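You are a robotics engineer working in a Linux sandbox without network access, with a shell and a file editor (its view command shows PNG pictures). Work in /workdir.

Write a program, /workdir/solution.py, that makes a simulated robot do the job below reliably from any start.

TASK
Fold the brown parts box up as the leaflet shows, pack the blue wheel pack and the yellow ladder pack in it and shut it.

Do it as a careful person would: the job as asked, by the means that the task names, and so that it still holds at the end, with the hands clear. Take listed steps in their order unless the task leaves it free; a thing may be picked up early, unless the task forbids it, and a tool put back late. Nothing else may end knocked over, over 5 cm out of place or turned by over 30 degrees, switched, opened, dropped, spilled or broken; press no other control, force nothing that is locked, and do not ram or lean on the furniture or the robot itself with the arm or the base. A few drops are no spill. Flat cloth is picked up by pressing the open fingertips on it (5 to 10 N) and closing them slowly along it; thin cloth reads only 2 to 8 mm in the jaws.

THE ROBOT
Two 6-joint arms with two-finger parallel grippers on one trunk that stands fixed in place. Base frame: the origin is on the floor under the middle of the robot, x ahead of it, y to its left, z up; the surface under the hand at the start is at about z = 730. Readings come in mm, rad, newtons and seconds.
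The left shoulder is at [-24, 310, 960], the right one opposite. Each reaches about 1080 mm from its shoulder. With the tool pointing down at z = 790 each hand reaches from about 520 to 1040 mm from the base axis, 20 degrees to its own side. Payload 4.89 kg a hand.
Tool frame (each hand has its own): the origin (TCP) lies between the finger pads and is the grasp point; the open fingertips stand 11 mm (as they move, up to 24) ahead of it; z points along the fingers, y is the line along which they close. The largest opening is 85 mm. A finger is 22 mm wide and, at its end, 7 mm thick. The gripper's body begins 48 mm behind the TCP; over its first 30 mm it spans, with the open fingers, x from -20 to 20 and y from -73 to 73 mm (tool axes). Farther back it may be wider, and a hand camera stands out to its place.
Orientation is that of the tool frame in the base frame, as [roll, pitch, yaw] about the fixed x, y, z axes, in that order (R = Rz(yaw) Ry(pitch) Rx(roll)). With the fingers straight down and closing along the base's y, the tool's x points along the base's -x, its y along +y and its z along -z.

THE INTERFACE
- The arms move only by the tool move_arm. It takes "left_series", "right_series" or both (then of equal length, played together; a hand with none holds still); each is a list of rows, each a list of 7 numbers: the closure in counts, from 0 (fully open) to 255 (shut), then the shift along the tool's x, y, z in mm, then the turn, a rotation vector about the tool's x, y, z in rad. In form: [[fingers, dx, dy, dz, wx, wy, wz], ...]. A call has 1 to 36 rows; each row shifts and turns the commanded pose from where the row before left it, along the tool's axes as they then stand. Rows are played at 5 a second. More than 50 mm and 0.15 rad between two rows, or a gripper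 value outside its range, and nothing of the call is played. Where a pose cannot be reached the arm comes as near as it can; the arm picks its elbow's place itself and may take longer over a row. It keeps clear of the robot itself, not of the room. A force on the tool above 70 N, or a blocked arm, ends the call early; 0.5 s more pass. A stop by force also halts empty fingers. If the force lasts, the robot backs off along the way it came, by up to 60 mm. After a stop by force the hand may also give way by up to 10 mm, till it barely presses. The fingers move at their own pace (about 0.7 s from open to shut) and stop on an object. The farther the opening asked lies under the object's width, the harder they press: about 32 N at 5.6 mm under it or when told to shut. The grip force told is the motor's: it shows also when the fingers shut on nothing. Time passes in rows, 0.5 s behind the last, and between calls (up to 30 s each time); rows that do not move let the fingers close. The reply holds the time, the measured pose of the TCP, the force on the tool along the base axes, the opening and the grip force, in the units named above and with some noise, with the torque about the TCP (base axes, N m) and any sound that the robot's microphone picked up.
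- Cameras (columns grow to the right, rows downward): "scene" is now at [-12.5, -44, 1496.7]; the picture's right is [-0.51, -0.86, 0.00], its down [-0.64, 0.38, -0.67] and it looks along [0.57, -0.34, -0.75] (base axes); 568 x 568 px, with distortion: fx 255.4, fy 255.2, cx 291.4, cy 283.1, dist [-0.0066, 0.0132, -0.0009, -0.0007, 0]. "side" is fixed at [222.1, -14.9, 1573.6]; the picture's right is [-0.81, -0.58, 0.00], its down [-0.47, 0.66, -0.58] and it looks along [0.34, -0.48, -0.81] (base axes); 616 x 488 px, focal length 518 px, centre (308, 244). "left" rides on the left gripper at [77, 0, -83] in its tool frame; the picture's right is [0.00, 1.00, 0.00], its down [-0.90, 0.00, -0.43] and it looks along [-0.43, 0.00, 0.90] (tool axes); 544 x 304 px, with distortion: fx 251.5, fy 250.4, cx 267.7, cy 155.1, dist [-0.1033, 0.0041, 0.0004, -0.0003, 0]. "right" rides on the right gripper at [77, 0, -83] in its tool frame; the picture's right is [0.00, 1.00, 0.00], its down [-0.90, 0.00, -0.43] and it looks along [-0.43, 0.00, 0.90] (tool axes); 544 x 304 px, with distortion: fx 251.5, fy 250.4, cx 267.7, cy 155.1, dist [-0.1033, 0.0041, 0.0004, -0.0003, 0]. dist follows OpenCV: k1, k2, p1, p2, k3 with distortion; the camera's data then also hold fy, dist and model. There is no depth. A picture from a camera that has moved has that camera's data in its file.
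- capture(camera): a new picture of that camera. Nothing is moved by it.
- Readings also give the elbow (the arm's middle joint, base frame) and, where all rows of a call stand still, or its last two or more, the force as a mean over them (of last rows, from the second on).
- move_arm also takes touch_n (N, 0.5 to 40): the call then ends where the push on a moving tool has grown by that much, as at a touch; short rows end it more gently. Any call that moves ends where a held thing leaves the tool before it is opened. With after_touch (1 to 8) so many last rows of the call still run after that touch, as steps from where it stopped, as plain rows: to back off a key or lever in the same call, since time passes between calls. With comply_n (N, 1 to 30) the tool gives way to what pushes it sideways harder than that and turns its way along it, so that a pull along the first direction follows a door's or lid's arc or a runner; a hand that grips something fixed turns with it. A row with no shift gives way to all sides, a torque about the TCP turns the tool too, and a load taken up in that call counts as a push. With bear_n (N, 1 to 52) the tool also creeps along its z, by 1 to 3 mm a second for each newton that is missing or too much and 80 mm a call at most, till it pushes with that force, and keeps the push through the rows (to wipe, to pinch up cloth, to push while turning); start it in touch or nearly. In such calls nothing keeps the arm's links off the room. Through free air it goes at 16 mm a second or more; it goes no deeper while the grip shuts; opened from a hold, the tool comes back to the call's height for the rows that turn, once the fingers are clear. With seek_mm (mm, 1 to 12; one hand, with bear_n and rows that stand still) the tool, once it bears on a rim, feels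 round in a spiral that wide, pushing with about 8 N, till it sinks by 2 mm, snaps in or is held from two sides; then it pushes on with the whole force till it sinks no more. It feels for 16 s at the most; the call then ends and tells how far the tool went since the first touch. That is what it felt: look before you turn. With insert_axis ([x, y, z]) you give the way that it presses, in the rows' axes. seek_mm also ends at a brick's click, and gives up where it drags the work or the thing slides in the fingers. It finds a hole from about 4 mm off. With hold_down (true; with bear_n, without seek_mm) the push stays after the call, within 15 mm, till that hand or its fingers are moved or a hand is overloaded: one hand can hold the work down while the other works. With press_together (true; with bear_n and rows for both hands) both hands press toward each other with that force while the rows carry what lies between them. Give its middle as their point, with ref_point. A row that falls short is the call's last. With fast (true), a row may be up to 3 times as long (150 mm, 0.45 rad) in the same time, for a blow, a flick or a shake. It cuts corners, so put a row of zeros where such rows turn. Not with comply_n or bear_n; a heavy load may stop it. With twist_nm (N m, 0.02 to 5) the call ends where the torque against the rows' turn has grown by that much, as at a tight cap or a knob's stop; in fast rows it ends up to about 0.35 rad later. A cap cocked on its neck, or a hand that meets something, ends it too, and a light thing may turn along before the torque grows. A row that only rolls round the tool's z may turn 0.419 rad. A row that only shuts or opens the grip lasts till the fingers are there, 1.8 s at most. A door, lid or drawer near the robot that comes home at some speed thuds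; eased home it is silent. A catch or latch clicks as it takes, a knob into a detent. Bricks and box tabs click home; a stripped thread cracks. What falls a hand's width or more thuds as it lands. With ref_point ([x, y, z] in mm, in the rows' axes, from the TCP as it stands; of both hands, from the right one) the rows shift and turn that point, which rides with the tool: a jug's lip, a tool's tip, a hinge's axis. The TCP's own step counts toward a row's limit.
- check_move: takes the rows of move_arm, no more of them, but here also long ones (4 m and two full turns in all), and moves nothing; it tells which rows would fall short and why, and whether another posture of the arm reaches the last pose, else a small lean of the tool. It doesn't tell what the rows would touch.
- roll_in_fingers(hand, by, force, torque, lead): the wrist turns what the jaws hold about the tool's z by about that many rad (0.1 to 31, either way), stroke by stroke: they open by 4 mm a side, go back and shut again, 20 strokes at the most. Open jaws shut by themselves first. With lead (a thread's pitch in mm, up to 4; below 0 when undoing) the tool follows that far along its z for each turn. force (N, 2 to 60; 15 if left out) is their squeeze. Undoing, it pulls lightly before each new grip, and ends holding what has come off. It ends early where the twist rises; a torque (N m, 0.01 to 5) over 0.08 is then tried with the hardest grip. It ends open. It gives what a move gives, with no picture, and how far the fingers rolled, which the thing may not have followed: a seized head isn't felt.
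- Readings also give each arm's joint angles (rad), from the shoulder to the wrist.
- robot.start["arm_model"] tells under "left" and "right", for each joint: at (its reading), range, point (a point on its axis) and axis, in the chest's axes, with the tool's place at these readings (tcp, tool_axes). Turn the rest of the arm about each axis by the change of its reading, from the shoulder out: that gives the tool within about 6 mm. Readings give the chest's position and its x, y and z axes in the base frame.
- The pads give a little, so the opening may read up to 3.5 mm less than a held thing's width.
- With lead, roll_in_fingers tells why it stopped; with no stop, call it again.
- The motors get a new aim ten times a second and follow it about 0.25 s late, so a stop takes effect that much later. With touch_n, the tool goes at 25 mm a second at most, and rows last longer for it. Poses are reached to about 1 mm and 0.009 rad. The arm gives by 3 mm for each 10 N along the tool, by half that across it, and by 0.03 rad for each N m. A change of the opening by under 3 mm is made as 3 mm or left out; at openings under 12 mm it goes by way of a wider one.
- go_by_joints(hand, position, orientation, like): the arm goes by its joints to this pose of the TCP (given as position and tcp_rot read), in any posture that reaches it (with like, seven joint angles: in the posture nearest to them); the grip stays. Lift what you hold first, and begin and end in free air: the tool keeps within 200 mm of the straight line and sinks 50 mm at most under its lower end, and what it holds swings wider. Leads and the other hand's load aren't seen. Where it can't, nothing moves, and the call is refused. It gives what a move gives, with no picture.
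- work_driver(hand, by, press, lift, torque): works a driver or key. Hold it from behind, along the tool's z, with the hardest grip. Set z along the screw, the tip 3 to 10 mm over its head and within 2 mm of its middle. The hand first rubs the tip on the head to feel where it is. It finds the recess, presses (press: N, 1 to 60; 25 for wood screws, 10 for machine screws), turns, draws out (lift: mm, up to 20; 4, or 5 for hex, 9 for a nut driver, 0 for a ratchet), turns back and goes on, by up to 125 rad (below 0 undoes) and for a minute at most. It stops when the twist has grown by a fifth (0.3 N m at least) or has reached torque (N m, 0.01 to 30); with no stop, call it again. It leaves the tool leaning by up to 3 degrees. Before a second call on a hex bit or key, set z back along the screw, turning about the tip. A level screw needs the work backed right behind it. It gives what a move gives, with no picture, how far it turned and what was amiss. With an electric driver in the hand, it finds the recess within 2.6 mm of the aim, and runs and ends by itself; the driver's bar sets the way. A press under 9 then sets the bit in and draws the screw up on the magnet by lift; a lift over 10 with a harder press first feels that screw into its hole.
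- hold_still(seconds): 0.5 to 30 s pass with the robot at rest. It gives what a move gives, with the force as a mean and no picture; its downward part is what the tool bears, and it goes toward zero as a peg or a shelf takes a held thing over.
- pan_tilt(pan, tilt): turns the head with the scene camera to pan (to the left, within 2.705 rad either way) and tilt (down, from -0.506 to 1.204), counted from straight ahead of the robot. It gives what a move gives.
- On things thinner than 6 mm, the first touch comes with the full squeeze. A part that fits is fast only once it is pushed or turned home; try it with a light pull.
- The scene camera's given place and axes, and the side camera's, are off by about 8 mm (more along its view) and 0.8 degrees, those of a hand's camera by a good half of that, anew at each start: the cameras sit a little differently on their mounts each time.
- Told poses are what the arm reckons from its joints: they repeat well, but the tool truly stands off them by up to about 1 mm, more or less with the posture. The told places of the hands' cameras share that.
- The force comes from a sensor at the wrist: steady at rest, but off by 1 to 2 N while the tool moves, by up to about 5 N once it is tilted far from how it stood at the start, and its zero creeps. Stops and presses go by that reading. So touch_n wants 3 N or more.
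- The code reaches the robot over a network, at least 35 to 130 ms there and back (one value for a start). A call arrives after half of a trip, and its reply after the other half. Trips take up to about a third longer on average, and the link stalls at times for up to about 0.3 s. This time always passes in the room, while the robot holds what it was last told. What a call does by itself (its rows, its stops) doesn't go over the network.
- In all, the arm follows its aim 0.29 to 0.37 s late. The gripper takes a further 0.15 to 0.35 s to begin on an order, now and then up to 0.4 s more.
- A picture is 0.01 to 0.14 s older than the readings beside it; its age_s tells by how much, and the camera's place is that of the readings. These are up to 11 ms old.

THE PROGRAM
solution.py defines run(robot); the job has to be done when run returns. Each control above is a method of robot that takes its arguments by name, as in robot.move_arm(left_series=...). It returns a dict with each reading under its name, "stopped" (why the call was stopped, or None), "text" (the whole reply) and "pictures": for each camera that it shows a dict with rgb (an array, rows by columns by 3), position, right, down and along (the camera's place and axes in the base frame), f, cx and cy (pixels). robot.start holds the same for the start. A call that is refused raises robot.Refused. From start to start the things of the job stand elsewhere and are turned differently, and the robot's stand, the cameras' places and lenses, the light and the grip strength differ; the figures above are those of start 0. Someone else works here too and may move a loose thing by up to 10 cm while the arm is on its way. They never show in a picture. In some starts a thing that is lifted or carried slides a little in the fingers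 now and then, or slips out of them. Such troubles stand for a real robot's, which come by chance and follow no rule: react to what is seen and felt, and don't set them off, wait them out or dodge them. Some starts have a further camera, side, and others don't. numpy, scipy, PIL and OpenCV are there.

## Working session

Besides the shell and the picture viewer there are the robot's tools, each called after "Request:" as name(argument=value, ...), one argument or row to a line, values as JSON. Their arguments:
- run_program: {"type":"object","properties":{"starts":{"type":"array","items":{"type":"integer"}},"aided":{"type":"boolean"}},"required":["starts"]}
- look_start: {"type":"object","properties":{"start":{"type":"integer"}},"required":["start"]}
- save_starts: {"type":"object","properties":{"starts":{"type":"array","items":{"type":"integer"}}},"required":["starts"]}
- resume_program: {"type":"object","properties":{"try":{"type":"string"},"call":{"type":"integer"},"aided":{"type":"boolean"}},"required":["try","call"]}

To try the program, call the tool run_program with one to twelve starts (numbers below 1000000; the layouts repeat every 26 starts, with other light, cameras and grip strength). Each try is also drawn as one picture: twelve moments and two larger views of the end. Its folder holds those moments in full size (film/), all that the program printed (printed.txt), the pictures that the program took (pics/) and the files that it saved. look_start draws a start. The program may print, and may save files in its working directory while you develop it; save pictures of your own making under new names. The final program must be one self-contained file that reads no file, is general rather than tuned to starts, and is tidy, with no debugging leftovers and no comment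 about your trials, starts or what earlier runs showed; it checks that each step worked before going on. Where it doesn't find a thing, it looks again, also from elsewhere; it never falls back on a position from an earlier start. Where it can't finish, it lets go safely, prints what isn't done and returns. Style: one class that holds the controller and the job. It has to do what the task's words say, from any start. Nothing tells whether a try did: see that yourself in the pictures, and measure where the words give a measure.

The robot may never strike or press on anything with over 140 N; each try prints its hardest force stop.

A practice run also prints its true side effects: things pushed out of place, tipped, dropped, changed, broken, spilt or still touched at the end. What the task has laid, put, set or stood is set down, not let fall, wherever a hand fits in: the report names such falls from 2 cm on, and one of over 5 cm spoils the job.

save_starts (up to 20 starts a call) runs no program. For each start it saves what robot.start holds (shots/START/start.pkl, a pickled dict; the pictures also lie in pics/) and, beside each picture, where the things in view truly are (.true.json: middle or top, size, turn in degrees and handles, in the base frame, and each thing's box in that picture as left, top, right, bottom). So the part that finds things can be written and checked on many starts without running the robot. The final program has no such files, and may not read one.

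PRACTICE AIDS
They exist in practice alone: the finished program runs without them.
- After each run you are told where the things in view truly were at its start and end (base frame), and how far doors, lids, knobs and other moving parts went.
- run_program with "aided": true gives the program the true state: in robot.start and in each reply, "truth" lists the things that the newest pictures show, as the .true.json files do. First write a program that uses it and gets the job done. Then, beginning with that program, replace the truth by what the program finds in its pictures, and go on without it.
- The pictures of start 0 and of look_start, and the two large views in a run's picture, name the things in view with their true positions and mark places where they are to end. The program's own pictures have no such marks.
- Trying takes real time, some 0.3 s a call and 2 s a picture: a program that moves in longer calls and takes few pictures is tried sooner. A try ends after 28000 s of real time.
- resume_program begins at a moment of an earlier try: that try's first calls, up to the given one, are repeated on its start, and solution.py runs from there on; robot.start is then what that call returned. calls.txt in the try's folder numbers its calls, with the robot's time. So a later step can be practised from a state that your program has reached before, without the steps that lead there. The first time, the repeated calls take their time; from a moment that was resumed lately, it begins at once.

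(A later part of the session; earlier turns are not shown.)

```bash
cd /workdir && cat core.py harness.py
```

```text
import re

import numpy as np
from scipy.spatial.transform import Rotation

HANDS = ("left", "right")
SIDE = {"left": -1, "right": 1}
TABLE_Z = 730.0
X, Y, Z = np.eye(3)
DOWN = np.diag([-1.0, 1.0, -1.0])
ARM_BASE = {"left": np.array([60.0, 420.0]), "right": np.array([60.0, -420.0])}


def vec(*a):
    return np.array(a, float)


def rot(axis, deg):
    return Rotation.from_rotvec(np.radians(deg) * np.asarray(axis, float)).as_matrix()


def heading(deg):
    return vec(np.cos(np.radians(deg)), np.sin(np.radians(deg)), 0)


def wrap(deg, about=0.0):
    return (deg - about + 180) % 360 - 180 + about


def other(hand):
    return "left" if hand == "right" else "right"


def tip_depth(opening):
    return 11 + 0.92 * (np.sqrt(57.15 ** 2 - (opening / 2 - 4.9) ** 2) - 43.04)


def counts(opening):
    return 255.0 if opening <= 0 else float(np.clip((85.2 - opening) / 0.3365, 0, 255))


def unit(v):
    return v / np.linalg.norm(v)


def spin(r0, r1):
    return Rotation.from_matrix(r0.T @ r1).as_rotvec()


def pieces(a, b, step, turn):
    return int(max(1, np.ceil(np.linalg.norm(b[0] - a[0]) / step - 1e-6), np.ceil(np.linalg.norm(spin(a[1], b[1])) / turn - 1e-6)))


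def between(a, b, t):
    return a[0] + t * (b[0] - a[0]), a[1] @ Rotation.from_rotvec(t * spin(a[1], b[1])).as_matrix(), b[2]


def row(a, b):
    return [counts(b[2]), *map(float, a[1].T @ (b[0] - a[0])), *map(float, spin(a[1], b[1]))]


def wrist_axis(hand, p, along):
    centre = p - 242 * along - vec(*ARM_BASE[hand], 960)
    bearing = np.degrees(np.arctan2(centre[1], centre[0]) - SIDE[hand] * np.arcsin(min(1, 134 / np.hypot(*centre[:2]))))
    across = heading(bearing + 90)
    axis = unit(np.cross(along, across))
    link = centre - 100 * axis
    return axis, np.linalg.norm(link - across * (link @ across))


def wrist_roll(hand, p, r):
    axis = wrist_axis(hand, p, r[:, 2])[0]
    return np.degrees(np.arctan2(axis @ r[:, 1], -axis @ r[:, 0]))


def stretch(hand, pose):
    return wrist_axis(hand, pose[0], pose[1][:, 2])[1]


def within_reach(hand, poses):
    rolls = np.array([wrist_roll(hand, p, r) for p, r, _ in poses])
    return abs(rolls).max() < 171 and (abs(np.diff(rolls)) < 180).all() and max(stretch(hand, p) for p in poses) < 808


class Core:
    def __init__(self, robot):
        self.robot = robot
        self.state = robot.start
        self.aim = {h: self.measured(h) for h in HANDS}
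        self.opening = {h: 85.0 for h in HANDS}
        self.sounds = []
        self.origin, self.yaw = vec(0, 0, TABLE_Z), 0.0

    def measured(self, hand):
        return (np.array(self.state[hand + "_position"], float),
                Rotation.from_euler("xyz", self.state[hand + "_tcp_rot"]).as_matrix())

    def force(self, hand):
        return np.array(self.state.get(hand + "_mean force", self.state[hand + "_force"]), float)

    def play(self, paths, step=35.0, turn=0.12, rest=0, carrying=False, **options):
        paths = {h: p if isinstance(p, list) else [p] for h, p in paths.items()}
        track = {h: [(*self.aim[h], self.opening[h])] for h in paths}
        for i in range(max(map(len, paths.values()))):
            legs = {h: (track[h][-1], path[min(i, len(path) - 1)]) for h, path in paths.items()}
            n = max(pieces(a, b, step, turn) for a, b in legs.values())
            for h, (a, b) in legs.items():
                track[h] += [between(a, b, (k + 1) / n) for k in range(n)]
        track = {h: poses + poses[-1:] * rest for h, poses in track.items()}
        last = len(next(iter(track.values()))) - 1
        self.planned(track)
        for first in range(0, last, 36):
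            part = {h: poses[first:first + 37] for h, poses in track.items()}
            series = {h + "_series": [row(a, b) for a, b in zip(poses, poses[1:])] for h, poses in part.items()}
            self.state = self.robot.move_arm(**series, **options)
            self.heard()
            stopped = self.state["stopped"] or ""
            short = any("out of reach" in key for key in self.state)
            at = re.search(r"row (\d+)", stopped)
            done = min(first + (int(at.group(1)) if at else 36), last)
            for h, poses in track.items():
                self.opening[h] = poses[done][2]
                self.aim[h] = self.measured(h) if stopped or short or "bear_n" in options else poses[done][:2]
            if "held thing" in stopped and not carrying:
                return self.play({h: poses[done:] for h, poses in track.items()}, step, turn, **options)
            if stopped or short:
                return False
        return True

    def heard(self):
        pass

    def planned(self, track):
        pass

    def here(self, hand, shift=(0, 0, 0), opening=None):
        p, r = self.aim[hand]
        return p + np.asarray(shift, float), r, self.opening[hand] if opening is None else opening

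    def world(self, point):
        return self.origin + rot(Z, self.yaw) @ np.asarray(point, float)

    def local(self, point):
        return rot(Z, -self.yaw) @ (np.asarray(point, float) - self.origin)

    def pose(self, point, camera, lean=0.0, toward=0.0, opening=0.0, at=(0.0, 0.0)):
        r = rot(Z, self.yaw) @ rot(heading(toward + 90), lean) @ rot(Z, camera + 180) @ DOWN
        return self.world(point) - r @ vec(at[0], at[1], tip_depth(opening)), r, opening

    def route(self, hand, goal, height):
        (p0, r0), (p1, r1, opening) = self.aim[hand], goal
        roll0, roll1 = wrist_roll(hand, p0, r0), wrist_roll(hand, p1, r1)
        a, b = vec(*p0[:2], max(p0[2], height)), vec(*p1[:2], max(p1[2], height))
        path = [(a, r0, self.opening[hand])]
        n = int(1 + max(abs(roll1 - roll0) / 24, np.linalg.norm(r1[:, 2] - r0[:, 2]) / 0.4))
        for t in np.arange(1, n + 1) / n:
            p, along = a + t * (b - a), unit(r0[:, 2] + t * (r1[:, 2] - r0[:, 2]))
            camera = rot(along, roll0 + t * (roll1 - roll0)) @ -wrist_axis(hand, p, along)[0]
            path.append((p, np.c_[camera, np.cross(along, camera), along], opening))
        return path + [goal]

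    def travel(self, hand, goal, over=100.0):
        if np.linalg.norm(self.measured(hand)[0] - self.aim[hand][0]) > 1.5:
            self.aim[hand] = self.measured(hand)
        path = self.route(hand, goal, TABLE_Z + 24 + over)
        drop = path[-2][0][2] - goal[0][2]
        path[-1:] = [(goal[0] + Z * up, goal[1], goal[2]) for up in (40, 22, 10, 3, 0) if up < drop or not up]
        return self.play({hand: path}, step=45, turn=0.145)

    def touch(self, hand, shift, newtons=3.0, step=1.5):
        start, r = self.aim[hand]
        if self.play({hand: self.here(hand, shift)}, step=step, touch_n=newtons):
            return False
        along = np.asarray(shift, float) / np.linalg.norm(shift)
        self.aim[hand] = start + along * (along @ (self.measured(hand)[0] - start)), r
        return True

    def park(self, hand):
        s = SIDE[hand]
        self.travel(hand, self.pose((270 * s, -40, 170), 270, 10, 90 - 90 * s))

    def hold(self, hand, x, y, toward, lean=40.0, newtons=35.0, camera=None, z=3.0):
        camera = toward if camera is None else camera
        self.travel(hand, self.pose((x, y, z + 12), camera, lean, toward))
        r = self.aim[hand][1]
        self.play({hand: self.here(hand)}, rest=8, bear_n=newtons, hold_down=True, insert_axis=list(r.T @ -Z))
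import pickle,glob,os,sys,clear,numpy as np
from core import *
np.set_printoptions(precision=1,suppress=True,linewidth=200)
SHORT={'left side':'LS','right side':'RS','left front ear':'LFE','right front ear':'RFE','left back ear':'LBE','right back ear':'RBE','front wall':'FW','wall top':'WT','inner wall':'IW','back wall':'BW','lid':'LID','lid flap':'FL','left lid wing':'LW','right lid wing':'RW'}
KNOWN={'stopped','text','t','chest position','chest axes','head pan, tilt','truth','pictures'}
class Counted:
    def __init__(s,robot): s.r=robot; s.n=0; s.start=robot.start; s.Refused=robot.Refused; s.truth=robot.start.get('truth',[])
    def __getattr__(s,k):
        f=getattr(s.r,k)
        def g(**kw):
            s.n+=1; r=f(**kw); s.truth=r.get('truth',s.truth); return r
        return g
class Dev:
    def __init__(s,robot): super().__init__(Counted(robot))
    def heard(s):
        super().heard(); r=s.state
        odd=[f'{k}: {v}'[:150] for k,v in r.items() if k not in KNOWN and not k.endswith(('_position','_tcp_rot','_force','_moment','_width','_joint angles','_elbow','z of','mean force','pressing with')) and not k.startswith(('stopped','stops so'))]
        if (r['stopped'] and 'was asked' not in r['stopped']) or odd: print('  !',r['t'],(r['stopped'] or '')[:110],odd)
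    def planned(s,track):
        n=len(next(iter(track.values()))); T={h:track.get(h,[(*s.aim[h],s.opening[h])]*n) for h in HANDS}
        idx=range(0,n,max(1,n//8)); g=min(clear.gap(T['left'][i],T['right'][i]) for i in [*idx,n-1]); l=min(clear.low(T[h][i]) for h in track for i in [*idx,n-1])
        if g<8 or l<8: print(f'  ? gap {g:.0f} low {l:.0f} at',s.state['t'],sys._getframe(2).f_code.co_name,sys._getframe(3).f_code.co_name)
    def thing(s,n):
        for t in s.robot.truth:
            if t['name']==n: return t
    def ang(s): return {SHORT[t['name'][16:]]:t['now'] for t in s.robot.truth if 'now' in t}
    def true_frame(s):
        b=s.thing('brown parts box'); s.origin=vec(*b['centre'][:2],TABLE_Z); s.yaw=b['yaw']
    def tipat(s,h):
        p,r=s.measured(h); return s.local(p+r[:,2]*tip_depth(s.state[h+'_width']))
    def say(s,tag,*hands,only=None):
        b=s.thing('brown parts box'); A=s.ang()
        print(f"{s.state['t']:.0f} {tag}",*[f"{h[0]}:{s.tipat(h)} F{rot(Z,-s.yaw)@s.force(h)} w{s.state[h+'_width']:.0f}" for h in hands],
              ' '.join(f'{k}={A[k]:.0f}' for k in SHORT.values() if k in A and abs(A[k])>1.5 and (not only or k in only.split())),
              b and f"box{s.local(b['centre']).round().astype(int)} {wrap(b['yaw']-s.yaw):.0f} t{b['tilt']}")
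    def snap(s,*cams):
        for c in cams: r=s.robot.capture(camera=c)
        return r['pictures'][cams[-1]]
    def save(s,name):
        d={k:v for k,v in s.__dict__.items() if k not in('robot','state')}; d['_n']=s.robot.n
        pickle.dump(d,open(name+'.pkl','wb')); print('== checkpoint',name,'call',s.robot.n)
    def load(s,run,name):
        d=pickle.load(open(glob.glob(f'/workdir/runs/{run}*/{name}.pkl')[0],'rb')); s.robot.n=d.pop('_n'); s.__dict__.update(d)
```

```bash
cd /workdir && cat steps.py
```

```text
from harness import *
class J(Dev,Core):
    def find_edge(s,hand,hinge,out,length,cam=None):
        o=heading(out); hinge=vec(*hinge,0)
        if cam is None: cam=270 if abs(o[0])>.5 else 90-90*SIDE[hand]
        at=(0,-7*np.sign(heading(cam-90)@o))
        P=lambda d,z,opening=0:s.pose(hinge+o*d+Z*z,cam,at=(0,at[1]*(1+opening/14)),opening=opening)
        s.travel(hand,P(length+8,6))
        s.touch(hand,-10*Z)
        s.touch(hand,rot(Z,s.yaw)@o*-18,9,1)
        p,r=s.aim[hand]; d=s.local(p+r@vec(*at,tip_depth(0)))-hinge
        print('edge %.1f %.1f'%(d@o-length,d[2]))
        hinge=hinge+o*(d@o-length+1)+Z*d[2]
        def arc(a,r): a=np.radians(a); return P(r*np.cos(a)+1.5*np.sin(a),r*np.sin(a))
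        return P,arc
    def side(s,hand):
        k=SIDE[hand]
        s.hold(other(hand),-k*20,0,90+90*k,30,40)
        P,arc=s.find_edge(hand,(81.5*k,0),90-90*k,43.5)
        s.play({hand:[arc(a,36) for a in range(0,61,5)]},step=4)
        s.play({hand:[arc(a,33) for a in range(70,141,10)]},step=6,rest=2)
        for x,z in ((57,17),(55,9),(55,6),(55,3)):
            s.play({hand:s.pose((x*k,0,z),270)},step=3,rest=2)
            if z<9: s.say(f'{z}',hand)
        s.play({hand:[arc(a,33) for a in range(140,59,-20)]},step=10,rest=2); s.say('rel')
    def ear(s,hand,end):
        k=SIDE[hand]; hinge=vec(81.5*k,58.3*end,5); r=36
        def P(a): return s.pose(hinge+r*heading(90*end+k*end*a),270)
        s.travel(hand,P(-72),over=70)
        s.play({hand:[P(a) for a in np.linspace(-66,122,24)]},step=6,rest=2); s.say('max',hand)
        s.play({hand:[P(a) for a in np.linspace(110,45,7)]},step=8,rest=2)
        s.play({hand:s.here(hand,60*Z)})
    def slide(s,hand,goal,yaw):
        spot=vec(0,40,3); turn=wrap(yaw-s.yaw); o0,y0=s.world(spot),s.yaw; o1=vec(*goal,TABLE_Z)+rot(Z,yaw)@spot
        laps=int(np.ceil(abs(turn)*3.0/(2*np.pi*25))); n=max(16*laps,int(np.linalg.norm(o1-o0)/10)+1)
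        def P(t,cam,z):
            p=o0+t*(o1-o0)+25*(heading(360*laps*t)-X)+Z*z; r=rot(Z,y0+turn*t+cam+180)@DOWN
            return p-r[:,2]*11,r,85
        cam=min(range(0,360,15),key=lambda c:max(abs(wrist_roll(hand,*P(t,c,0)[:2])) for t in np.linspace(0,1,20)))
        s.travel(hand,P(0,cam,8)); s.touch(hand,-12*Z)
        s.play({hand:P(0,cam,-6)},step=2,rest=2); s.say('press',hand)
        s.play({hand:[P(t,cam,-6) for t in np.arange(1,n+1)/n]},rest=2)
        s.origin,s.yaw=vec(*goal,TABLE_Z),yaw; s.say('slid',hand)
        s.play({hand:s.here(hand,12*Z)},step=3)
    def turned(s,pose,point,axis,deg):
        r=rot(rot(Z,s.yaw)@axis,deg); c=s.world(point)
        return c+r@(pose[0]-c),r@pose[1],pose[2]
    def pitch(s,hand,end,deg,side=71):
        k=SIDE[hand]
        def G(opening,up=0):
            g=s.pose((81.5*k,35*end,11+up),270,opening=0)
            g=s.turned((g[0],g[1],opening),(81.5*k,35*end,25),X,15*end)
            return s.turned(g,(81.5*k,0,1.5),Y,k*(90-side))
        s.travel(hand,G(30,45)); s.play({hand:G(30)},step=15); s.play({hand:G(0)},rest=5)
        T=lambda a:s.turned(G(0),(0,61.5*end,1.5),X,-end*a)
        for a in np.linspace(0,deg,4)[1:]:
            s.play({hand:[T(b) for b in np.linspace(a-deg/3,a,5)]},rest=2); pass
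        s.snap('side','scene')
        s.play({hand:[T(b) for b in np.linspace(deg,0,10)]},rest=2)
        s.play({hand:G(30)},rest=3); s.play({hand:G(30,45)}); s.say('off')
    def top(s,hand,upto=125):
        k=SIDE[hand]
        C=lambda y,z:s.pose((0,y,z),270,35,270,at=(-9,0))
        s.travel(hand,C(-165,16)); s.play({hand:C(-128,15)},step=8,rest=2); s.say('under',hand)
        s.hold(other(hand),-k*4,-86,90+20*k,35,40,z=12); s.say('held',hand,other(hand),only='FW WT IW')
        for a in (55,80,105,upto):
            s.play({hand:C(-107-30*np.cos(np.radians(a)),4+30*np.sin(np.radians(a)))},step=5,rest=2); s.say(f'{a}',hand,only='FW WT IW')
        s.snap('side')
        s.play({hand:[C(-107,34),C(-150,30)]},step=10,rest=2); s.say('off',only='FW WT IW')
        s.hold(other(hand),-k*35,35,90+50*k,30); s.say('moved')
    def front(s,hand):
        k=SIDE[hand]; cam=90-90*k
        C=lambda y,z:s.pose((0,y,z),270,35,270,at=(-9,0))
        s.play({hand:[C(-130,14),C(-100,14)]},step=6,rest=2); s.say('under',hand)
        for a in (45,70,88):
            s.play({hand:C(-63-35*np.cos(np.radians(a)),1.5+35*np.sin(np.radians(a)))},step=5,rest=2); s.say(f'{a}',hand)
        s.play({hand:[C(-85,30),C(-130,30)]},step=10,rest=2); s.say('off'); s.save('up')
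    def roll(s,hand):
        k=SIDE[hand]; cam=90-90*k
        def V(n,f):
            n,f=vec(0,*n),vec(0,*f); d=f-n
            return s.pose((n+f)/2,cam,np.degrees(np.arctan2(d[2],d[1])),270,opening=np.linalg.norm(d))
        s.travel(hand,V((-125,45),(-72,105)))
        for n,f in (((-95,25),(-45,88)),((-78,28),(-36,80)),((-68,28),(-36,64)),((-66,25),(-32,54)),((-65,22),(-30,46)),((-64,20),(-31,36)),((-63,17),(-34,26)),((-63,15),(-41,19)),((-63,15),(-49,15))):
            s.play({hand:V(n,f)},step=4,turn=.06,rest=3); s.say(f'{n}{f}',hand,only='LS RS LFE RFE FW WT IW')
            if f[1] in (64,46,26): s.snap(hand)
        s.play({hand:s.pose((0,-58,15),cam)},step=4,rest=5); s.say('shut',hand); s.snap(hand)
        s.play({hand:s.pose((0,-58,15),cam,opening=30)},rest=4); s.play({hand:s.here(hand,60*Z)}); s.say('rel')
    def on_inner(s,hand,fw,wt,iw,lean,x=0,r=27,deeper=0):
        d=lambda a:vec(0,-np.cos(np.radians(a)),np.sin(np.radians(a)))
        a=fw+wt+iw; n=d(a-90)
        p=vec(x,-61.5,1.5)+43.1*d(fw)+6.8*d(fw+wt)+(1.5-deeper)*n+r*d(a)
        delta=180-a-lean; side=7*np.sign(delta)
        p=p+side*d(a)-side*d(180-lean)
        return s.pose(p,90-90*SIDE[hand],lean,270)
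    def roll(s,hand):
        k=SIDE[hand]; show='LS RS LFE RFE FW WT IW'
        s.hold(other(hand),-k*35,35,90+50*k,30)
        s.travel(hand,s.pose((0,-175,8),90-90*k,35,270))
        s.play({hand:[s.pose((0,-140,14),90-90*k,35,270)]+[s.on_inner(hand,a,3,3,35) for a in range(40,71,10)]},step=6,rest=2); s.say('70',hand,only=show)
        for q in ((85,5,5,30),(92,15,12,30),(92,35,12,25),(92,55,12,15),(92,70,12,10),(90,85,12,0)):
            s.play({hand:s.on_inner(hand,*q)},step=4,turn=.06,rest=2); s.say(f'{q}',hand,only=show)
        s.snap(hand); s.save('level')
    def tuck(s,hand):
        k=SIDE[hand]; show='LS RS LFE RFE FW WT IW'; o=other(hand)
        s.play({hand:s.on_inner(hand,91,80,20,-10,r=36)},step=3,turn=.06,rest=2); s.say('out',hand,only=show)
        s.play({o:s.here(o,rot(Z,s.yaw)@vec(-8*k,8,15))},step=3)
        B=lambda y,z=40:s.pose((0,y,z),270,45,270,at=(-9,0))
        s.travel(o,s.pose((-220*k,-20,100),270,30,90+90*k),over=60); s.travel(o,s.pose((-160*k,-150,70),270,40,270),over=60); s.travel(o,B(-90),over=40)
        s.play({o:B(-61)},step=4,rest=2); s.say('backed',hand,o,only=show)
        for q in ((91,88,45,-20),(91,89,60,-28),(91,86,72,-30),(91,84,85,-30),(91,84,95,-30)):
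            s.play({hand:s.on_inner(hand,*q,r=36)},step=4,turn=.06,rest=2); s.say(f'{q}',hand,o,only=show)
        for d in (3,6,9):
            s.play({hand:s.on_inner(hand,91,84,95,-30,r=36,deeper=d),o:B(-61+d)},step=2,rest=3); s.say('home',hand,o,only=show)
        s.snap(hand)
        s.play({hand:s.on_inner(hand,90,90,90,-30,deeper=-15),o:B(-80)},step=3,rest=3); s.say('rel',only=show)
    def flap(s,hand,hinge,out,length,upto=172):
        P,arc=s.find_edge(hand,hinge,out,length); r=length-7.5
        s.play({hand:[arc(a,r) for a in range(0,61,5)]},step=4)
        s.play({hand:[arc(a,r-2) for a in range(70,141,10)]},step=6,rest=2); s.say('140',hand,only='LW RW FL')
        for z in (10,7,5,3):
            s.play({hand:P(-r+3+7,z)},step=3,rest=2); s.say(f'{z}',hand,only='LW RW FL')
        s.play({hand:[arc(a,r-2) for a in range(140,59,-20)]},step=10,rest=2); s.say('rel',only='LW RW FL')
    def both(s): s.park('left'); s.park('right'); s.snap('side','scene'); s.true_frame()
    def flap(s,hand,hinge,out,length,low=3):
        P,arc=s.find_edge(hand,hinge,out,length); r=length-7.5
        def L(g,deg):
            if out==90: return g
            c=s.local(g[0]+g[1]@vec(0,0,tip_depth(0))); g=s.turned(g,c,heading(out+90),deg); return g[0]+Z*7*np.sin(np.radians(deg)),g[1],g[2]
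        s.play({hand:[arc(a,r) for a in range(0,61,5)]},step=4)
        s.play({hand:[L(arc(a,r-2),(a-60)/8) for a in range(70,141,10)]},step=6,rest=2)
        for z in (10,low):
            s.play({hand:L(P(-r+3+7,z),10)},step=3,rest=2)
        s.say('low',hand,only='LW RW FL BW LID')
        s.play({hand:[L(arc(a,r-2),10) for a in range(140,59,-20)]},step=10,rest=2); s.say('rel',only='LW RW FL BW LID')
    def back(s,hand,deg=85):
        k=SIDE[hand]; show='BW LID LBE RBE LS'
        s.hold(other(hand),-k*20,150,90+90*k,30,30)
        def G(opening,up=0):
            g=s.pose((81.5*k,15,12+up),270,40,270); return g[0],g[1],opening
        s.travel(hand,G(30,55)); s.play({hand:G(30)},step=15); s.play({hand:G(0)},rest=5)
        T=lambda a,o=0:s.turned(G(o),(0,61.5,1.5),X,-a)
        for a in np.linspace(0,deg,4)[1:]:
            s.play({hand:[T(b) for b in np.linspace(a-deg/3,a,5)]},rest=2); s.say(f'{a:.0f}',hand,only=show)
        s.snap('side')
        s.play({hand:[T(b) for b in np.linspace(deg,0,12)]},rest=2); s.say('flat',hand,only=show)
        s.play({hand:[T(b) for b in (7,15)]},rest=2); s.say('15',hand,only=show)
        s.play({hand:T(15,30)},rest=4); s.play({hand:s.here(hand,60*Z)}); s.say('off',only=show)
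    def grip_side(s,hand,tilt,opening,up=0):
        g=s.pose((81.5*SIDE[hand],15,12),270,40,270); g=s.turned((g[0],g[1],opening),(0,61.5,1.5),X,-tilt)
        return g[0]+Z*up,g[1],opening
    def back(s,hand,deg=90):
        k=SIDE[hand]; show='BW LID LBE RBE LS'; T=lambda *a:s.grip_side(hand,*a)
        s.hold(other(hand),-k*20,150,90+90*k,30,30)
        s.travel(hand,T(0,30)); s.play({hand:T(0,0)},rest=5)
        s.play({hand:[T(b,0) for b in np.linspace(0,deg,16)]},rest=2); s.say('up',hand,only=show)
        s.play({hand:[T(b,0) for b in np.linspace(deg,44,8)]},rest=2); s.say('44',hand,only=show)
        s.play({hand:T(44,30)},rest=4); s.play({hand:T(44,30,90)}); s.say('off',only=show)
    def right_up(s,hand):
        k=SIDE[hand]; show='BW LID LBE RBE LS'; T=lambda *a:s.grip_side(hand,*a)
        s.travel(hand,T(44,30),over=140); s.play({hand:T(44,0)},rest=5)
        s.play({other(hand):s.here(other(hand),10*Z)},step=3); s.park(other(hand))
        s.play({hand:[T(b,0) for b in np.linspace(44,-6,12)]},rest=2); s.say('level',hand,only=show)
        s.play({hand:T(-6,30)},rest=4); s.play({hand:T(-6,30,70)}); s.say('off',only=show)
    def shut(s,hand):
        k=SIDE[hand]; o=other(hand); show='BW LID LW RW FL LS RS LBE RBE FW'
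        d=lambda a:vec(0,np.cos(np.radians(a)),np.sin(np.radians(a)))
        def P(bw,lid,x=60,off=10,r=75):
            p=vec(k*x,61.5,1.5)+43.4*d(bw)+r*d(bw+lid)+off*d(bw+lid-90)
            return s.pose(p,270,50,90-70*k)
        s.hold(o,-k*25,-59,290 if k<0 else 250,25,12,camera=90+90*k,z=48); s.say('held',o,only=show)
        s.travel(hand,P(40,0,125,30),over=130); s.play({hand:P(40,0,60,30)},step=15)
        for q in ((60,0),(88,5),(90,30),(90,45),(90,60),(90,68),(90,74),(90,80)):
            s.play({hand:P(*q)},step=5,rest=2); s.say(f'{q}',hand,only=show)
            if q[1] in (45,74,80): s.snap('side')
        s.save('ajar')
        s.play({o:s.here(o,rot(Z,s.yaw)@vec(0,-20,8))},step=3); s.say('away',only=show)
        for q in ((90,85),(90,90),(90,93),(90,96)):
            s.play({hand:P(*q)},step=2,rest=2); s.say(f'{q}',hand,only=show)
        s.snap('side')
        s.play({hand:P(90,96,60,50)},step=3,rest=4); s.say('rel',only=show)
    def shut(s,hand):
        k=SIDE[hand]; o=other(hand); show='BW LID LW RW FL LS RS'
        d=lambda a:vec(0,np.cos(np.radians(a)),np.sin(np.radians(a)))
        top=vec(0,61.5,1.5)
        def P(bw,lid,clear=0):
            a=bw+lid; h=top+43.4*d(bw)
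            p=h+114*d(a)+vec(0,10,-np.interp(a,(30,90),(18,28))) if a<=90 else h+86*d(a)+1.5*d(a-90)+vec(0,7,4)
            return s.pose(p+vec(k*12,0,0)+clear*d(max(a,90)-90),90-90*k,20,90-90*k)
        def G(y,z): return s.pose((-k*30,y-5.4,z-4.5),90+90*k,40,270-15*k)
        s.hold(o,-k*12,-64,270-15*k,25,35,camera=270,z=52); s.say('held',o,only=show)
        s.travel(hand,P(30,0,25),over=150)
        for Q in (((30,0),(45,0),(60,0)),((75,0),(90,0)),((90,10),(90,20)),((90,30),(90,40)),((90,50),)):
            s.play({hand:[P(*q) for q in Q]},step=6,rest=2); s.say(f'{Q[-1]}',hand,only=show)
        s.snap('side'); s.save('half')
        s.play({o:s.here(o,8*Z)},step=3); s.play({o:s.here(o,rot(Z,s.yaw)@vec(0,-50,0))}); s.travel(o,G(-85,62),over=30); s.say('free',hand,only=show)
        s.play({hand:P(90,66)},step=4,rest=2); s.say('66',hand,only=show)
        s.play({o:G(-43,64)},step=3,rest=2); s.say('in',hand,o,only=show); s.snap('side')
        s.play({hand:P(90,74),o:G(-46,59)},step=2,rest=2); s.say('74',hand,o,only=show)
        s.play({hand:P(90,80),o:G(-50,58)},step=2,rest=2); s.say('80',hand,o,only=show); s.snap('side')
        s.play({o:G(-85,62)},step=5); s.say('away',only=show); s.save('ajar')
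        for q in ((90,86),(90,90),(90,94),(90,98)):
            s.play({hand:P(*q)},step=2,rest=2); s.say(f'{q}',hand,only=show)
        s.play({hand:P(90,90,40)},step=3,rest=4); s.say('rel',only=show)
    def lip(s,hand,upto):
        P,arc=s.find_edge(hand,(-30,217.6),90,35.4)
        s.play({hand:[arc(a,28) for a in range(0,61,5)]},step=4)
        s.play({hand:[arc(a,26) for a in np.linspace(70,upto,6)]},step=6,rest=2); s.say('max',only='FL')
        s.play({hand:[arc(a,26) for a in np.linspace(upto,40,4)]},step=10,rest=2); s.say('rel',only='FL')
    def shut(s,hand):
        k=SIDE[hand]; o=other(hand); show='BW LID LW RW FL LS RS'
        d=lambda a:vec(0,np.cos(np.radians(a)),np.sin(np.radians(a)))
        top=vec(0,61.5,1.5)
        def P(bw,lid,r=86,clear=0):
            a=bw+lid; h=top+43.4*d(bw)
            p=h+114*d(a)+vec(0,10,-np.interp(a,(30,90),(18,28))) if a<=90 else h+r*d(a)+1.5*d(a-90)+vec(0,7,4)
            return s.pose(p+vec(k*12,0,0)+clear*d(max(a,90)-90),90-90*k,20,90-90*k)
        def G(lid,fl,clear=0,r=20):
            p=top+43.4*d(90)+112.7*d(90+lid)+r*d(90+lid+fl)+(1.5+clear)*d(lid+fl); p[2]=max(p[2],54)
            return s.pose(p+vec(-k*20,0,0),270,28,270,at=(-11,0))
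        s.travel(o,s.pose((-k*15,-58,58),270,50,270,at=(11,0)))
        s.touch(o,-20*Z); s.play({o:s.here(o)},rest=8,bear_n=25,hold_down=True,insert_axis=list(s.aim[o][1].T@-Z)); s.say('held',o,only=show)
        s.travel(hand,P(30,0,clear=25),over=150)
        for Q in (((30,0),(45,0),(60,0),(75,0),(90,0)),((90,10),(90,20),(90,30),(90,40,80),(90,50,60)),((90,60,45),)):
            s.play({hand:[P(*q) for q in Q]},step=6,rest=2); s.say(f'{Q[-1]}',hand,only=show)
        s.snap('side'); s.save('half')
        s.play({o:s.here(o,10*Z+rot(Z,s.yaw)@vec(0,-8,0))},step=3); s.play({o:s.here(o,s.aim[o][1][:,2]*-45)}); s.say('free',hand,only=show)
        s.play({o:[G(64,60,35),G(64,60,8)],hand:P(90,64,45)},step=8,rest=2)
        s.play({o:[G(64,f) for f in (60,75,90,100,110)]},step=3,rest=2); s.say('in',hand,o,only=show); s.snap('side')
        for lid,fl in ((70,110),(75,108),(81,100)):
            s.play({hand:P(90,lid+2,45),o:G(lid,fl)},step=2,rest=2); s.say(f'{lid}',hand,o,only=show)
        s.snap('side')
        s.play({o:s.here(o,rot(Z,s.yaw)@vec(0,-35,8))},step=4); s.say('away',only=show); s.save('ajar')
        for q in ((90,90,50),(90,93,70),(90,95,95)):
            s.play({hand:P(*q)},step=3,rest=2); s.say(f'{q}',hand,only=show)
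        s.play({hand:P(90,90,95,40)},step=3,rest=4); s.say('rel',only=show)
    def shut(s,hand):
        k=SIDE[hand]; o=other(hand); show='BW LID LW RW FL LS RS'
        d=lambda a:vec(0,np.cos(np.radians(a)),np.sin(np.radians(a)))
        top=vec(0,61.5,1.5)
        def P(bw,lid,r=86,clear=0):
            a=bw+lid; h=top+43.4*d(bw)
            p=h+114*d(a)+vec(0,10,-np.interp(a,(30,90),(18,28))) if a<=90 else h+r*d(a)+1.5*d(a-90)+vec(0,6,2)
            return s.pose(p+clear*d(max(a,90)-90),90-90*k,20,90-90*k)
        B=lambda y,z,lean=45:s.pose((0,y,z),270,lean,270,at=(-11,0))
        def G(lid,fl,clear=0,r=23):
            p=top+43.4*d(90)+112.7*d(90+lid)+r*d(90+lid+fl)+(1.5+clear)*d(lid+fl)
            return B(p[1],max(p[2],55),28)
        s.travel(o,s.pose((0,-61,56),270,45,270,at=(11,0)))
        s.touch(o,-20*Z); s.play({o:s.here(o)},rest=8,bear_n=25,hold_down=True,insert_axis=list(s.aim[o][1].T@-Z)); s.say('held',o,only=show)
        s.travel(hand,P(30,0,clear=25),over=150)
        for Q in (((30,0),(45,0),(60,0),(75,0),(90,0)),((90,10),(90,20),(90,30),(90,40,80),(90,50,65))):
            s.play({hand:[P(*q) for q in Q]},step=6,rest=2); s.say(f'{Q[-1]}',hand,only=show)
        s.play({o:[B(-47,64),B(-60,60),B(-65,48),B(-62,38)]},step=4,rest=2); s.say('backed',hand,o,only=show)
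        s.play({hand:[P(90,60,55),P(90,70,50)]},step=4,rest=2); s.say('70',hand,o,only=show)
        s.snap('side'); s.save('half')
        s.play({o:[B(-100,38),B(-100,85,35),G(70,55,12)]},step=10,rest=2); s.say('free',hand,only=show)
        for fs in ((55,70,85),(95,105),(112,)):
            s.play({o:[G(70,f) for f in fs]},step=3,rest=2); s.say(f'in {fs}',hand,o,only=show)
        s.snap('side')
        for lid,fl in ((76,110),(82,100)):
            s.play({hand:P(90,lid+2,50),o:G(lid,fl)},step=2,rest=2); s.say(f'{lid}',hand,o,only=show)
        s.snap('side')
        s.play({o:s.here(o,rot(Z,s.yaw)@vec(0,-35,8))},step=4); s.say('away',only=show); s.save('ajar')
        for q in ((90,90,55),(90,92,75),(90,94,100)):
            s.play({hand:P(*q)},step=3,rest=2); s.say(f'{q}',hand,only=show)
        s.play({hand:P(90,90,100,12)},step=2,rest=4); s.say('rel',only=show)
    def finish(s,hand):
        k=SIDE[hand]; o=other(hand); show='BW LID LW RW FL LS RS'
        d=lambda a:vec(0,np.cos(np.radians(a)),np.sin(np.radians(a)))
        top=vec(0,61.5,44.9)
        def V(lid,w,lean,r=50):
            p=top+r*d(90+lid)+1.5*d(lid)
            return s.pose(p+w/2*d(-lean),90-90*k,lean,90,opening=w)
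        def W(lid,w=57,r=50,back=63):
            p=top+r*d(90+lid)+1.5*d(lid); return V(lid,w,np.degrees(np.arccos((back-p[1])/w)),r)
        B=lambda y,z,lean=45:s.pose((0,y,z),270,lean,270,at=(-11,0))
        def G(lid,fl,clear=0,r=23):
            p=top+112.7*d(90+lid)+r*d(90+lid+fl)+(1.5+clear)*d(lid+fl)
            return B(p[1],max(p[2],55),28)
        s.play({hand:[V(70,0,10,46)]+[V(70,w,10,46) for w in (15,25,35,45,57)]},step=3,rest=2); s.say('open',hand,only=show)
        s.play({hand:[V(70,57,20,46),W(70)]},step=3,turn=.06,rest=2); s.say('caged',hand,only=show)
        s.play({o:[B(-100,38),B(-100,85,35),G(70,55,12)]},step=10,rest=2); s.say('free',hand,only=show)
        for fs in ((55,70,85),(95,105),(112,)):
            s.play({o:[G(70,f) for f in fs]},step=3,rest=2); s.say(f'in {fs}',hand,o,only=show)
        s.snap('side')
        for lid,fl in ((76,110),(82,100)):
            s.play({hand:W(lid+2),o:G(lid,fl)},step=2,rest=2); s.say(f'{lid}',hand,o,only=show)
        s.snap('side')
        s.play({o:s.here(o,rot(Z,s.yaw)@vec(0,-35,8))},step=4); s.say('away',only=show); s.save('ajar')
        for q in (90,94,98):
            s.play({hand:W(q)},step=3,rest=2); s.say(f'{q}',hand,only=show)
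        s.play({hand:s.here(hand,rot(Z,s.yaw)@vec(0,0,15))},step=2,rest=4); s.say('up',only=show)
        s.play({hand:s.here(hand,rot(Z,s.yaw)@vec(0,20,10))},step=2,rest=4); s.say('rel',only=show)
    def shut(s,hand):
        k=SIDE[hand]; o=other(hand); show='BW LID LW RW FL LS RS'
        d=lambda a:vec(0,np.cos(np.radians(a)),np.sin(np.radians(a)))
        top=vec(0,61.5,1.5)
        def P(bw,lid,r=86,clear=0):
            a=bw+lid; h=top+43.4*d(bw)
            p=h+114*d(a)+vec(0,10,-np.interp(a,(30,90),(18,28))) if a<=90 else h+r*d(a)+1.5*d(a-90)+vec(0,6,-1)
            return s.pose(p+clear*d(max(a,90)-90),90-90*k)
        B=lambda y,z,lean=45:s.pose((0,y,z),270,lean,270,at=(-11,0))
        s.travel(o,s.pose((0,-61,56),270,45,270,at=(11,0)))
        s.touch(o,-20*Z); s.play({o:s.here(o)},rest=8,bear_n=25,hold_down=True,insert_axis=list(s.aim[o][1].T@-Z)); s.say('held',o,only=show); print(s.state['text'][-500:])
        s.travel(hand,P(30,0,clear=25),over=150)
        s.play({hand:[P(*q) for q in ((30,0),(45,0),(60,0),(75,0),(90,0),(90,10),(90,20),(90,30),(90,40,80),(90,50,65))]},step=6,rest=2); s.say('50',hand,only=show)
        s.play({o:s.here(o,13*Z)},step=3,rest=1); s.say('lift',o,only=show); s.aim[o]=s.measured(o)
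        s.play({o:[B(-65,58),B(-65,48),B(-62,38)]},step=4,rest=2); s.say('backed',hand,o,only=show)
        s.play({hand:[P(90,60,55),P(90,70,50)]},step=4,rest=2); s.say('70',hand,o,only=show)
        s.save('half')
```

```bash
cd /workdir && cat dev.py mont.py lay.py crop.py clear.py geo.py; ls shots/9/pics; cat shots/9/pics/*scene.true.json | head -c 3000; cat shots/9/pics/*left.json
```

```text
import json,glob,pickle,numpy as np,cv2
from PIL import Image
def loadpic(f):
    d=json.load(open(f.replace('.png','.json')))
    d={k:(np.array(v,float) if isinstance(v,list) else v) for k,v in d.items()}
    d['rgb']=np.array(Image.open(f).convert('RGB')); return d
def project(p,P):
    d=np.asarray(P,float)-p['position']
    z=d@p['along']; x=d@p['right']/z; y=d@p['down']/z
    if 'dist' in p:
        k1,k2,p1,p2,k3=p['dist']; r2=x*x+y*y; g=1+k1*r2+k2*r2*r2+k3*r2**3
        x,y=x*g+2*p1*x*y+p2*(r2+2*x*x),y*g+p1*(r2+2*y*y)+2*p2*x*y
        x=np.where((r2>2.6)|(z<=0),1e3,x)
    return np.stack([p['cx']+p['f']*x,p['cy']+p.get('fy',p['f'])*y],-1)
def rect(p,c,yaw,xr,yr,s=3,z=733):
    u,v=np.meshgrid(np.arange(xr[0],xr[1],1/s),np.arange(yr[1],yr[0],-1/s))
    P=np.stack([c[0]+u*np.cos(yaw)-v*np.sin(yaw),c[1]+u*np.sin(yaw)+v*np.cos(yaw),u*0+z],-1)
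    q=project(p,P).astype(np.float32)
    return cv2.remap(p['rgb'],q[...,0],q[...,1],cv2.INTER_CUBIC)
def truth(s):
    T={}
    for f in glob.glob(f'/workdir/shots/{s}/pics/*.true.json'):
        for t in json.load(open(f))['things']: T[t['name']]=t
    return T
import sys
from PIL import Image, ImageDraw
# usage: mont.py out cols scale files...
out,cols,sc=sys.argv[1],int(sys.argv[2]),float(sys.argv[3]); fs=sys.argv[4:]
ims=[Image.open(f).convert('RGB') for f in fs]
ims=[m.resize((int(m.width*sc),int(m.height*sc)),Image.LANCZOS) for m in ims]
w=max(m.width for m in ims);h=max(m.height for m in ims)
W=Image.new('RGB',(w*cols,h*((len(ims)+cols-1)//cols)))
for i,m in enumerate(ims):
    ImageDraw.Draw(m).text((3,3),fs[i].split('/')[-1],fill=(255,255,0)); W.paste(m,(w*(i%cols),h*(i//cols)))
W.save(out)
from dev import *
import pickle
ims=[]
for s in range(26):
    T=truth(s); st=pickle.load(open(f'shots/{s}/start.pkl','rb'))
    b=T['brown parts box']; g=lambda n:(T[n]['centre'][:2],T[n]['yaw']) if n in T else None
    print(s,list(st['pictures']),b['centre'][:2],b['yaw'],b['size'],g('blue wheel pack'),g('yellow ladder pack'),[ (k,v.get('centre')) for k,v in T.items() if not k.startswith(('brown','blue','yellow'))], st['left_position'],st['right_position'])
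    p=st['pictures']['scene']; p={k:(np.array(v,float) if isinstance(v,(list,tuple)) else v) for k,v in p.items()}
    m=rect(p,(0,0),-np.pi/2,(-700,1100),(100,1400),s=0.2,z=730); m=np.ascontiguousarray(m)
    for base in((60,420),(60,-420)): cv2.circle(m,(int((-base[1]+700)*.2),int((1400-base[0])*.2)),int(926*.2),(255,0,0),1)
    cv2.putText(m,str(s),(3,15),0,.5,(255,255,0),1); ims.append(m)
ims+= [ims[0]*0]*4
Image.fromarray(np.vstack([np.hstack(ims[i:i+5]) for i in range(0,30,5)])).save('m.png')
import sys,json,numpy as np
from PIL import Image, ImageDraw
# crop.py run x y z half(px) scale files...: crops round a world point
from dev import *
import glob
run=glob.glob(f'/workdir/runs/{sys.argv[1]}*')[0]; P=np.array([float(a) for a in sys.argv[2:5]]); half=int(sys.argv[5]); sc=float(sys.argv[6])
ims=[]
for n in sys.argv[7:]:
    f=glob.glob(f'{run}/pics/{n}*.png')[0]; j=json.load(open(f[:-4]+'.json')); d=P-np.array(j['position'])
    u=j['cx']+j['f']*(d@j['right'])/(d@j['along']); v=j['cy']+j['f']*(d@j['down'])/(d@j['along'])
    h=half if 'side' in f or 'scene' in f else 150
    m=Image.open(f).convert('RGB').crop((int(u-h),int(v-h),int(u+h),int(v+h))).resize((int(2*half*sc),)*2,Image.LANCZOS); ImageDraw.Draw(m).text((3,3),f.split('/')[-1],fill=(255,255,0)); ims.append(m)
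c=min(len(ims),4); w=ims[0].width; W=Image.new('RGB',(w*c,w*((len(ims)+c-1)//c)))
for i,m in enumerate(ims): W.paste(m,(w*(i%c),w*(i//c)))
W.save('/workdir/m.png')
import numpy as np,itertools
from core import tip_depth
def boxes(w):
    t=tip_depth(w); h=w/2; B=[]
    for s in (1,-1):
        B.append(((-11,11),sorted((s*h,s*(h+7))),(t-38,t)))
        B.append(((-8,8),sorted((s*h,s*(h+13))),(t-42,t-8)))
        B.append(((-14,14),sorted((s*h,s*(h+24))),(t-48,t-38)))
    B+= [((-19,19),(-38-.8*h,38+.8*h),(-40,t-48)),((-20,20),(-52-.5*h,52+.5*h),(-56,-40)),((-24,24),(-63-.25*h,63+.25*h),(-80,-56)),
         ((-38,38),(-42,42),(-200,-80)),((58,102),(-22,22),(-122,-74)),((30,70),(-15,15),(-130,-105)),((-55,-25),(-20,20),(-108,-66)),((-50,50),(-50,50),(-295,-200))]
    B=np.array(B,float); return B.mean(2),(B[:,:,1]-B[:,:,0])/2
G=np.array([g for g in itertools.product((-1,-.5,0,.5,1),repeat=3) if sum(abs(v)==1 for v in g)>=2])
def points(pose):
    c,h=boxes(pose[2]); P=(c[:,None]+h[:,None]*G).reshape(-1,3); return pose[0]+P@pose[1].T
def dist(P,pose):
    c,h=boxes(pose[2]); q=np.abs(((P-pose[0])@pose[1])[:,None]-c)-h
    return (np.linalg.norm(np.maximum(q,0),axis=2)+np.minimum(q.max(2),0)).min()
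def gap(a,b): return min(dist(points(a),b),dist(points(b),a))
def low(a): return points(a)[6*len(G):,2].min()-730
import json,glob,pickle,numpy as np,collections
A=collections.defaultdict(list)
for s in range(26):
    T={}
    for f in glob.glob(f'shots/{s}/pics/*.true.json'):
        for t in json.load(open(f))['things']: T[t['name']]=t
    b=T['brown parts box']; c=np.array(b['centre']); y=np.radians(b['yaw'])
    R=np.array([[np.cos(y),-np.sin(y),0],[np.sin(y),np.cos(y),0],[0,0,1]])
    for n,t in T.items():
        if n.startswith('brown'):
            for k in ('centre','pivot','top'):
                if k in t: A[n,k].append(R.T@(np.array(t[k])-c))
            if 'handles' in t: A[n,'handle'].append(R.T@(np.array(t['handles'][0])-c))
            if 'axis' in t: A[n,'axis'].append(R.T@np.array(t['axis']))
            if 'shut_open' in t: A[n,'so'].append(t['shut_open'])
            if 'size' in t: A[n,'size'].append(t['size'])
        elif 'leaflet' in n: print(s,t)
np.set_printoptions(precision=1,suppress=True)
for k in sorted(A): print(k,len(A[k]),np.mean(A[k],0),np.std(A[k],0))
000_left.json
000_left.png
000_left.true.json
000_right.json
000_right.png
000_right.true.json
000_scene.json
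000_scene.png
000_scene.true.json
000_side.json
000_side.png
000_side.true.json
{"time_s": 0.0, "things": [{"name": "brown parts box", "centre": [703.0, 110.0, 731.0], "size": [163.0, 123.0, 3.0], "yaw": -96.0, "tilt": 0, "foot_top_z": [730.0, 733.0], "box": [274, 298, 318, 327]}, {"name": "blue wheel pack", "centre": [961.0, -131.0, 747.0], "size": [100.0, 46.0, 17.0], "yaw": -23.0, "tilt": 0, "foot_top_z": [739.0, 756.0], "box": [345, 270, 361, 286]}, {"name": "brown parts box inside", "top": [705.0, 110.0, 733.0], "size": [136.0, 86.0], "yaw": -96.0}, {"name": "yellow ladder pack", "centre": [927.0, -214.0, 747.0], "size": [120.0, 34.0, 17.0], "yaw": -23.0, "tilt": 0, "foot_top_z": [739.0, 756.0], "box": [362, 275, 378, 294]}, {"name": "brown parts box left front ear", "centre": [629.0, 222.0, 731.0], "handles": [[607.0, 215.0, 731.0]], "moves": "turns", "axis": [0.1, 0.99, 0.0], "pivot": [656.0, 220.0, 731.0], "now": -0.0, "shut_open": [90.0, 0.0], "box": [262, 316, 274, 328]}, {"name": "brown parts box left side", "centre": [714.0, 213.0, 731.0], "moves": "turns", "axis": [0.99, -0.1, 0.0], "pivot": [712.0, 192.0, 731.0], "now": 0.0, "shut_open": [90.0, 0.0], "box": [265, 298, 283, 319]}, {"name": "brown parts box left back ear", "centre": [796.0, 204.0, 731.0], "handles": [[813.0, 194.0, 731.0]], "moves": "turns", "axis": [-0.1, -0.99, 0.0], "pivot": [772.0, 208.0, 731.0], "now": 0.0, "shut_open": [90.0, 0.0], "box": [274, 291, 285, 299]}, {"name": "brown parts box front wall", "centre": [620.0, 119.0, 731.0], "moves": "turns", "axis": [0.1, 0.99, 0.0], "pivot": [642.0, 117.0, 731.0], "now": -0.0, "shut_open": [90.0, 0.0], "box": [270, 319, 312, 335]}, {"name": "brown parts box wall top", "centre": [596.0, 122.0, 731.0], "moves": "turns", "axis": [0.1, 0.99, 0.0],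 "pivot": [599.0, 121.0, 731.0], "now": -0.0, "shut_open": [90.0, 0.0], "box": [271, 327, 309, 336]}, {"name": "brown parts box inner wall", "centre": [571.0, 124.0, 731.0], "handles": [[558.0, 125.0, 731.0]], "moves": "turns", "axis": [0.1, 0.99, 0.0], "pivot": [592.0, 122.0, 731.0], "now": 0.0, "shut_open": [90.0, 0.0], "box": [268, 327, 309, 345]}, {"name": "spares project board", "centre": [944.0, -172.0, 734.0], "size": [160.0, 200.0, 9.0], "yaw": -23.0, "tilt": 0, "foot_top_z": [730.0, 739.0], "box": [336, 268, 386, 301]}, {"name": "brown parts box right side", "centre": [693.0, 8.0, 731.0], "moves": "turns", "axis": [-0.99, 0.1, 0.0], "pivot": [695.0, 29.0, 731.0], "now": 0.0, "shut_open": [90.0, 0.0], "box": [312, 306, 328, 329]}, {"name": "brown parts box right back ear", "centre": [775.0, 0.0, 731.0], "handles": [[793.0, 2.0, 731.0]], "moves": "turns", "axis": [-0.1, -0.99, 0.0], "pivot": [750.0, 1.0, 731.0], "now": 0.0, "shut_open": [90.0, 0.0], "box": [319, 298, 328, 308]}, {"name": "brown parts box back wall", "centre": [786.0, 102.0, 731.0], "moves": "turns", "axis": [-0.1, -0.99, 0.0], "pivot": [764.0, 104.0, 731.0], "now": -0.0, "shut_open": [90.0, 0.0], "box": [283, 293, 320, 306]}, {"name": "brown parts box left lid wing", "centre": [876.0, 1{"position": [582.2, 278.3, 1136.9], "right": [0.0006, 1.0, -0.0003], "down": [0.903, -0.0004, 0.4296], "along": [0.4296, -0.0005, -0.903], "f": 251.5, "cx": 267.7, "cy": 155.1, "fy": 250.4, "dist": [-0.1033, 0.0041, 0.0004, -0.0003, 0], "model": "radial", "age_s": 0.112}
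```

```bash
cd /workdir && python3 -c "
import cv2,numpy as np,glob
rows=[]
for r in range(4):
    row=[]
    for c in range(4):
        n=[0,1,2,3,4,5,6,7,8,9,10,12,14,16,19,21][r*4+c]
        im=cv2.imread(glob.glob(f'shots/{n}/pics/*scene.png')[0]); im=cv2.resize(im[60:460,80:480],(400,400)); cv2.putText(im,str(n),(5,20),0,.7,(255,255,255),2); row.append(im)
    rows.append(np.hstack(row))
cv2.imwrite('m.png',np.vstack(rows))
"
```

```text
(no output)
```

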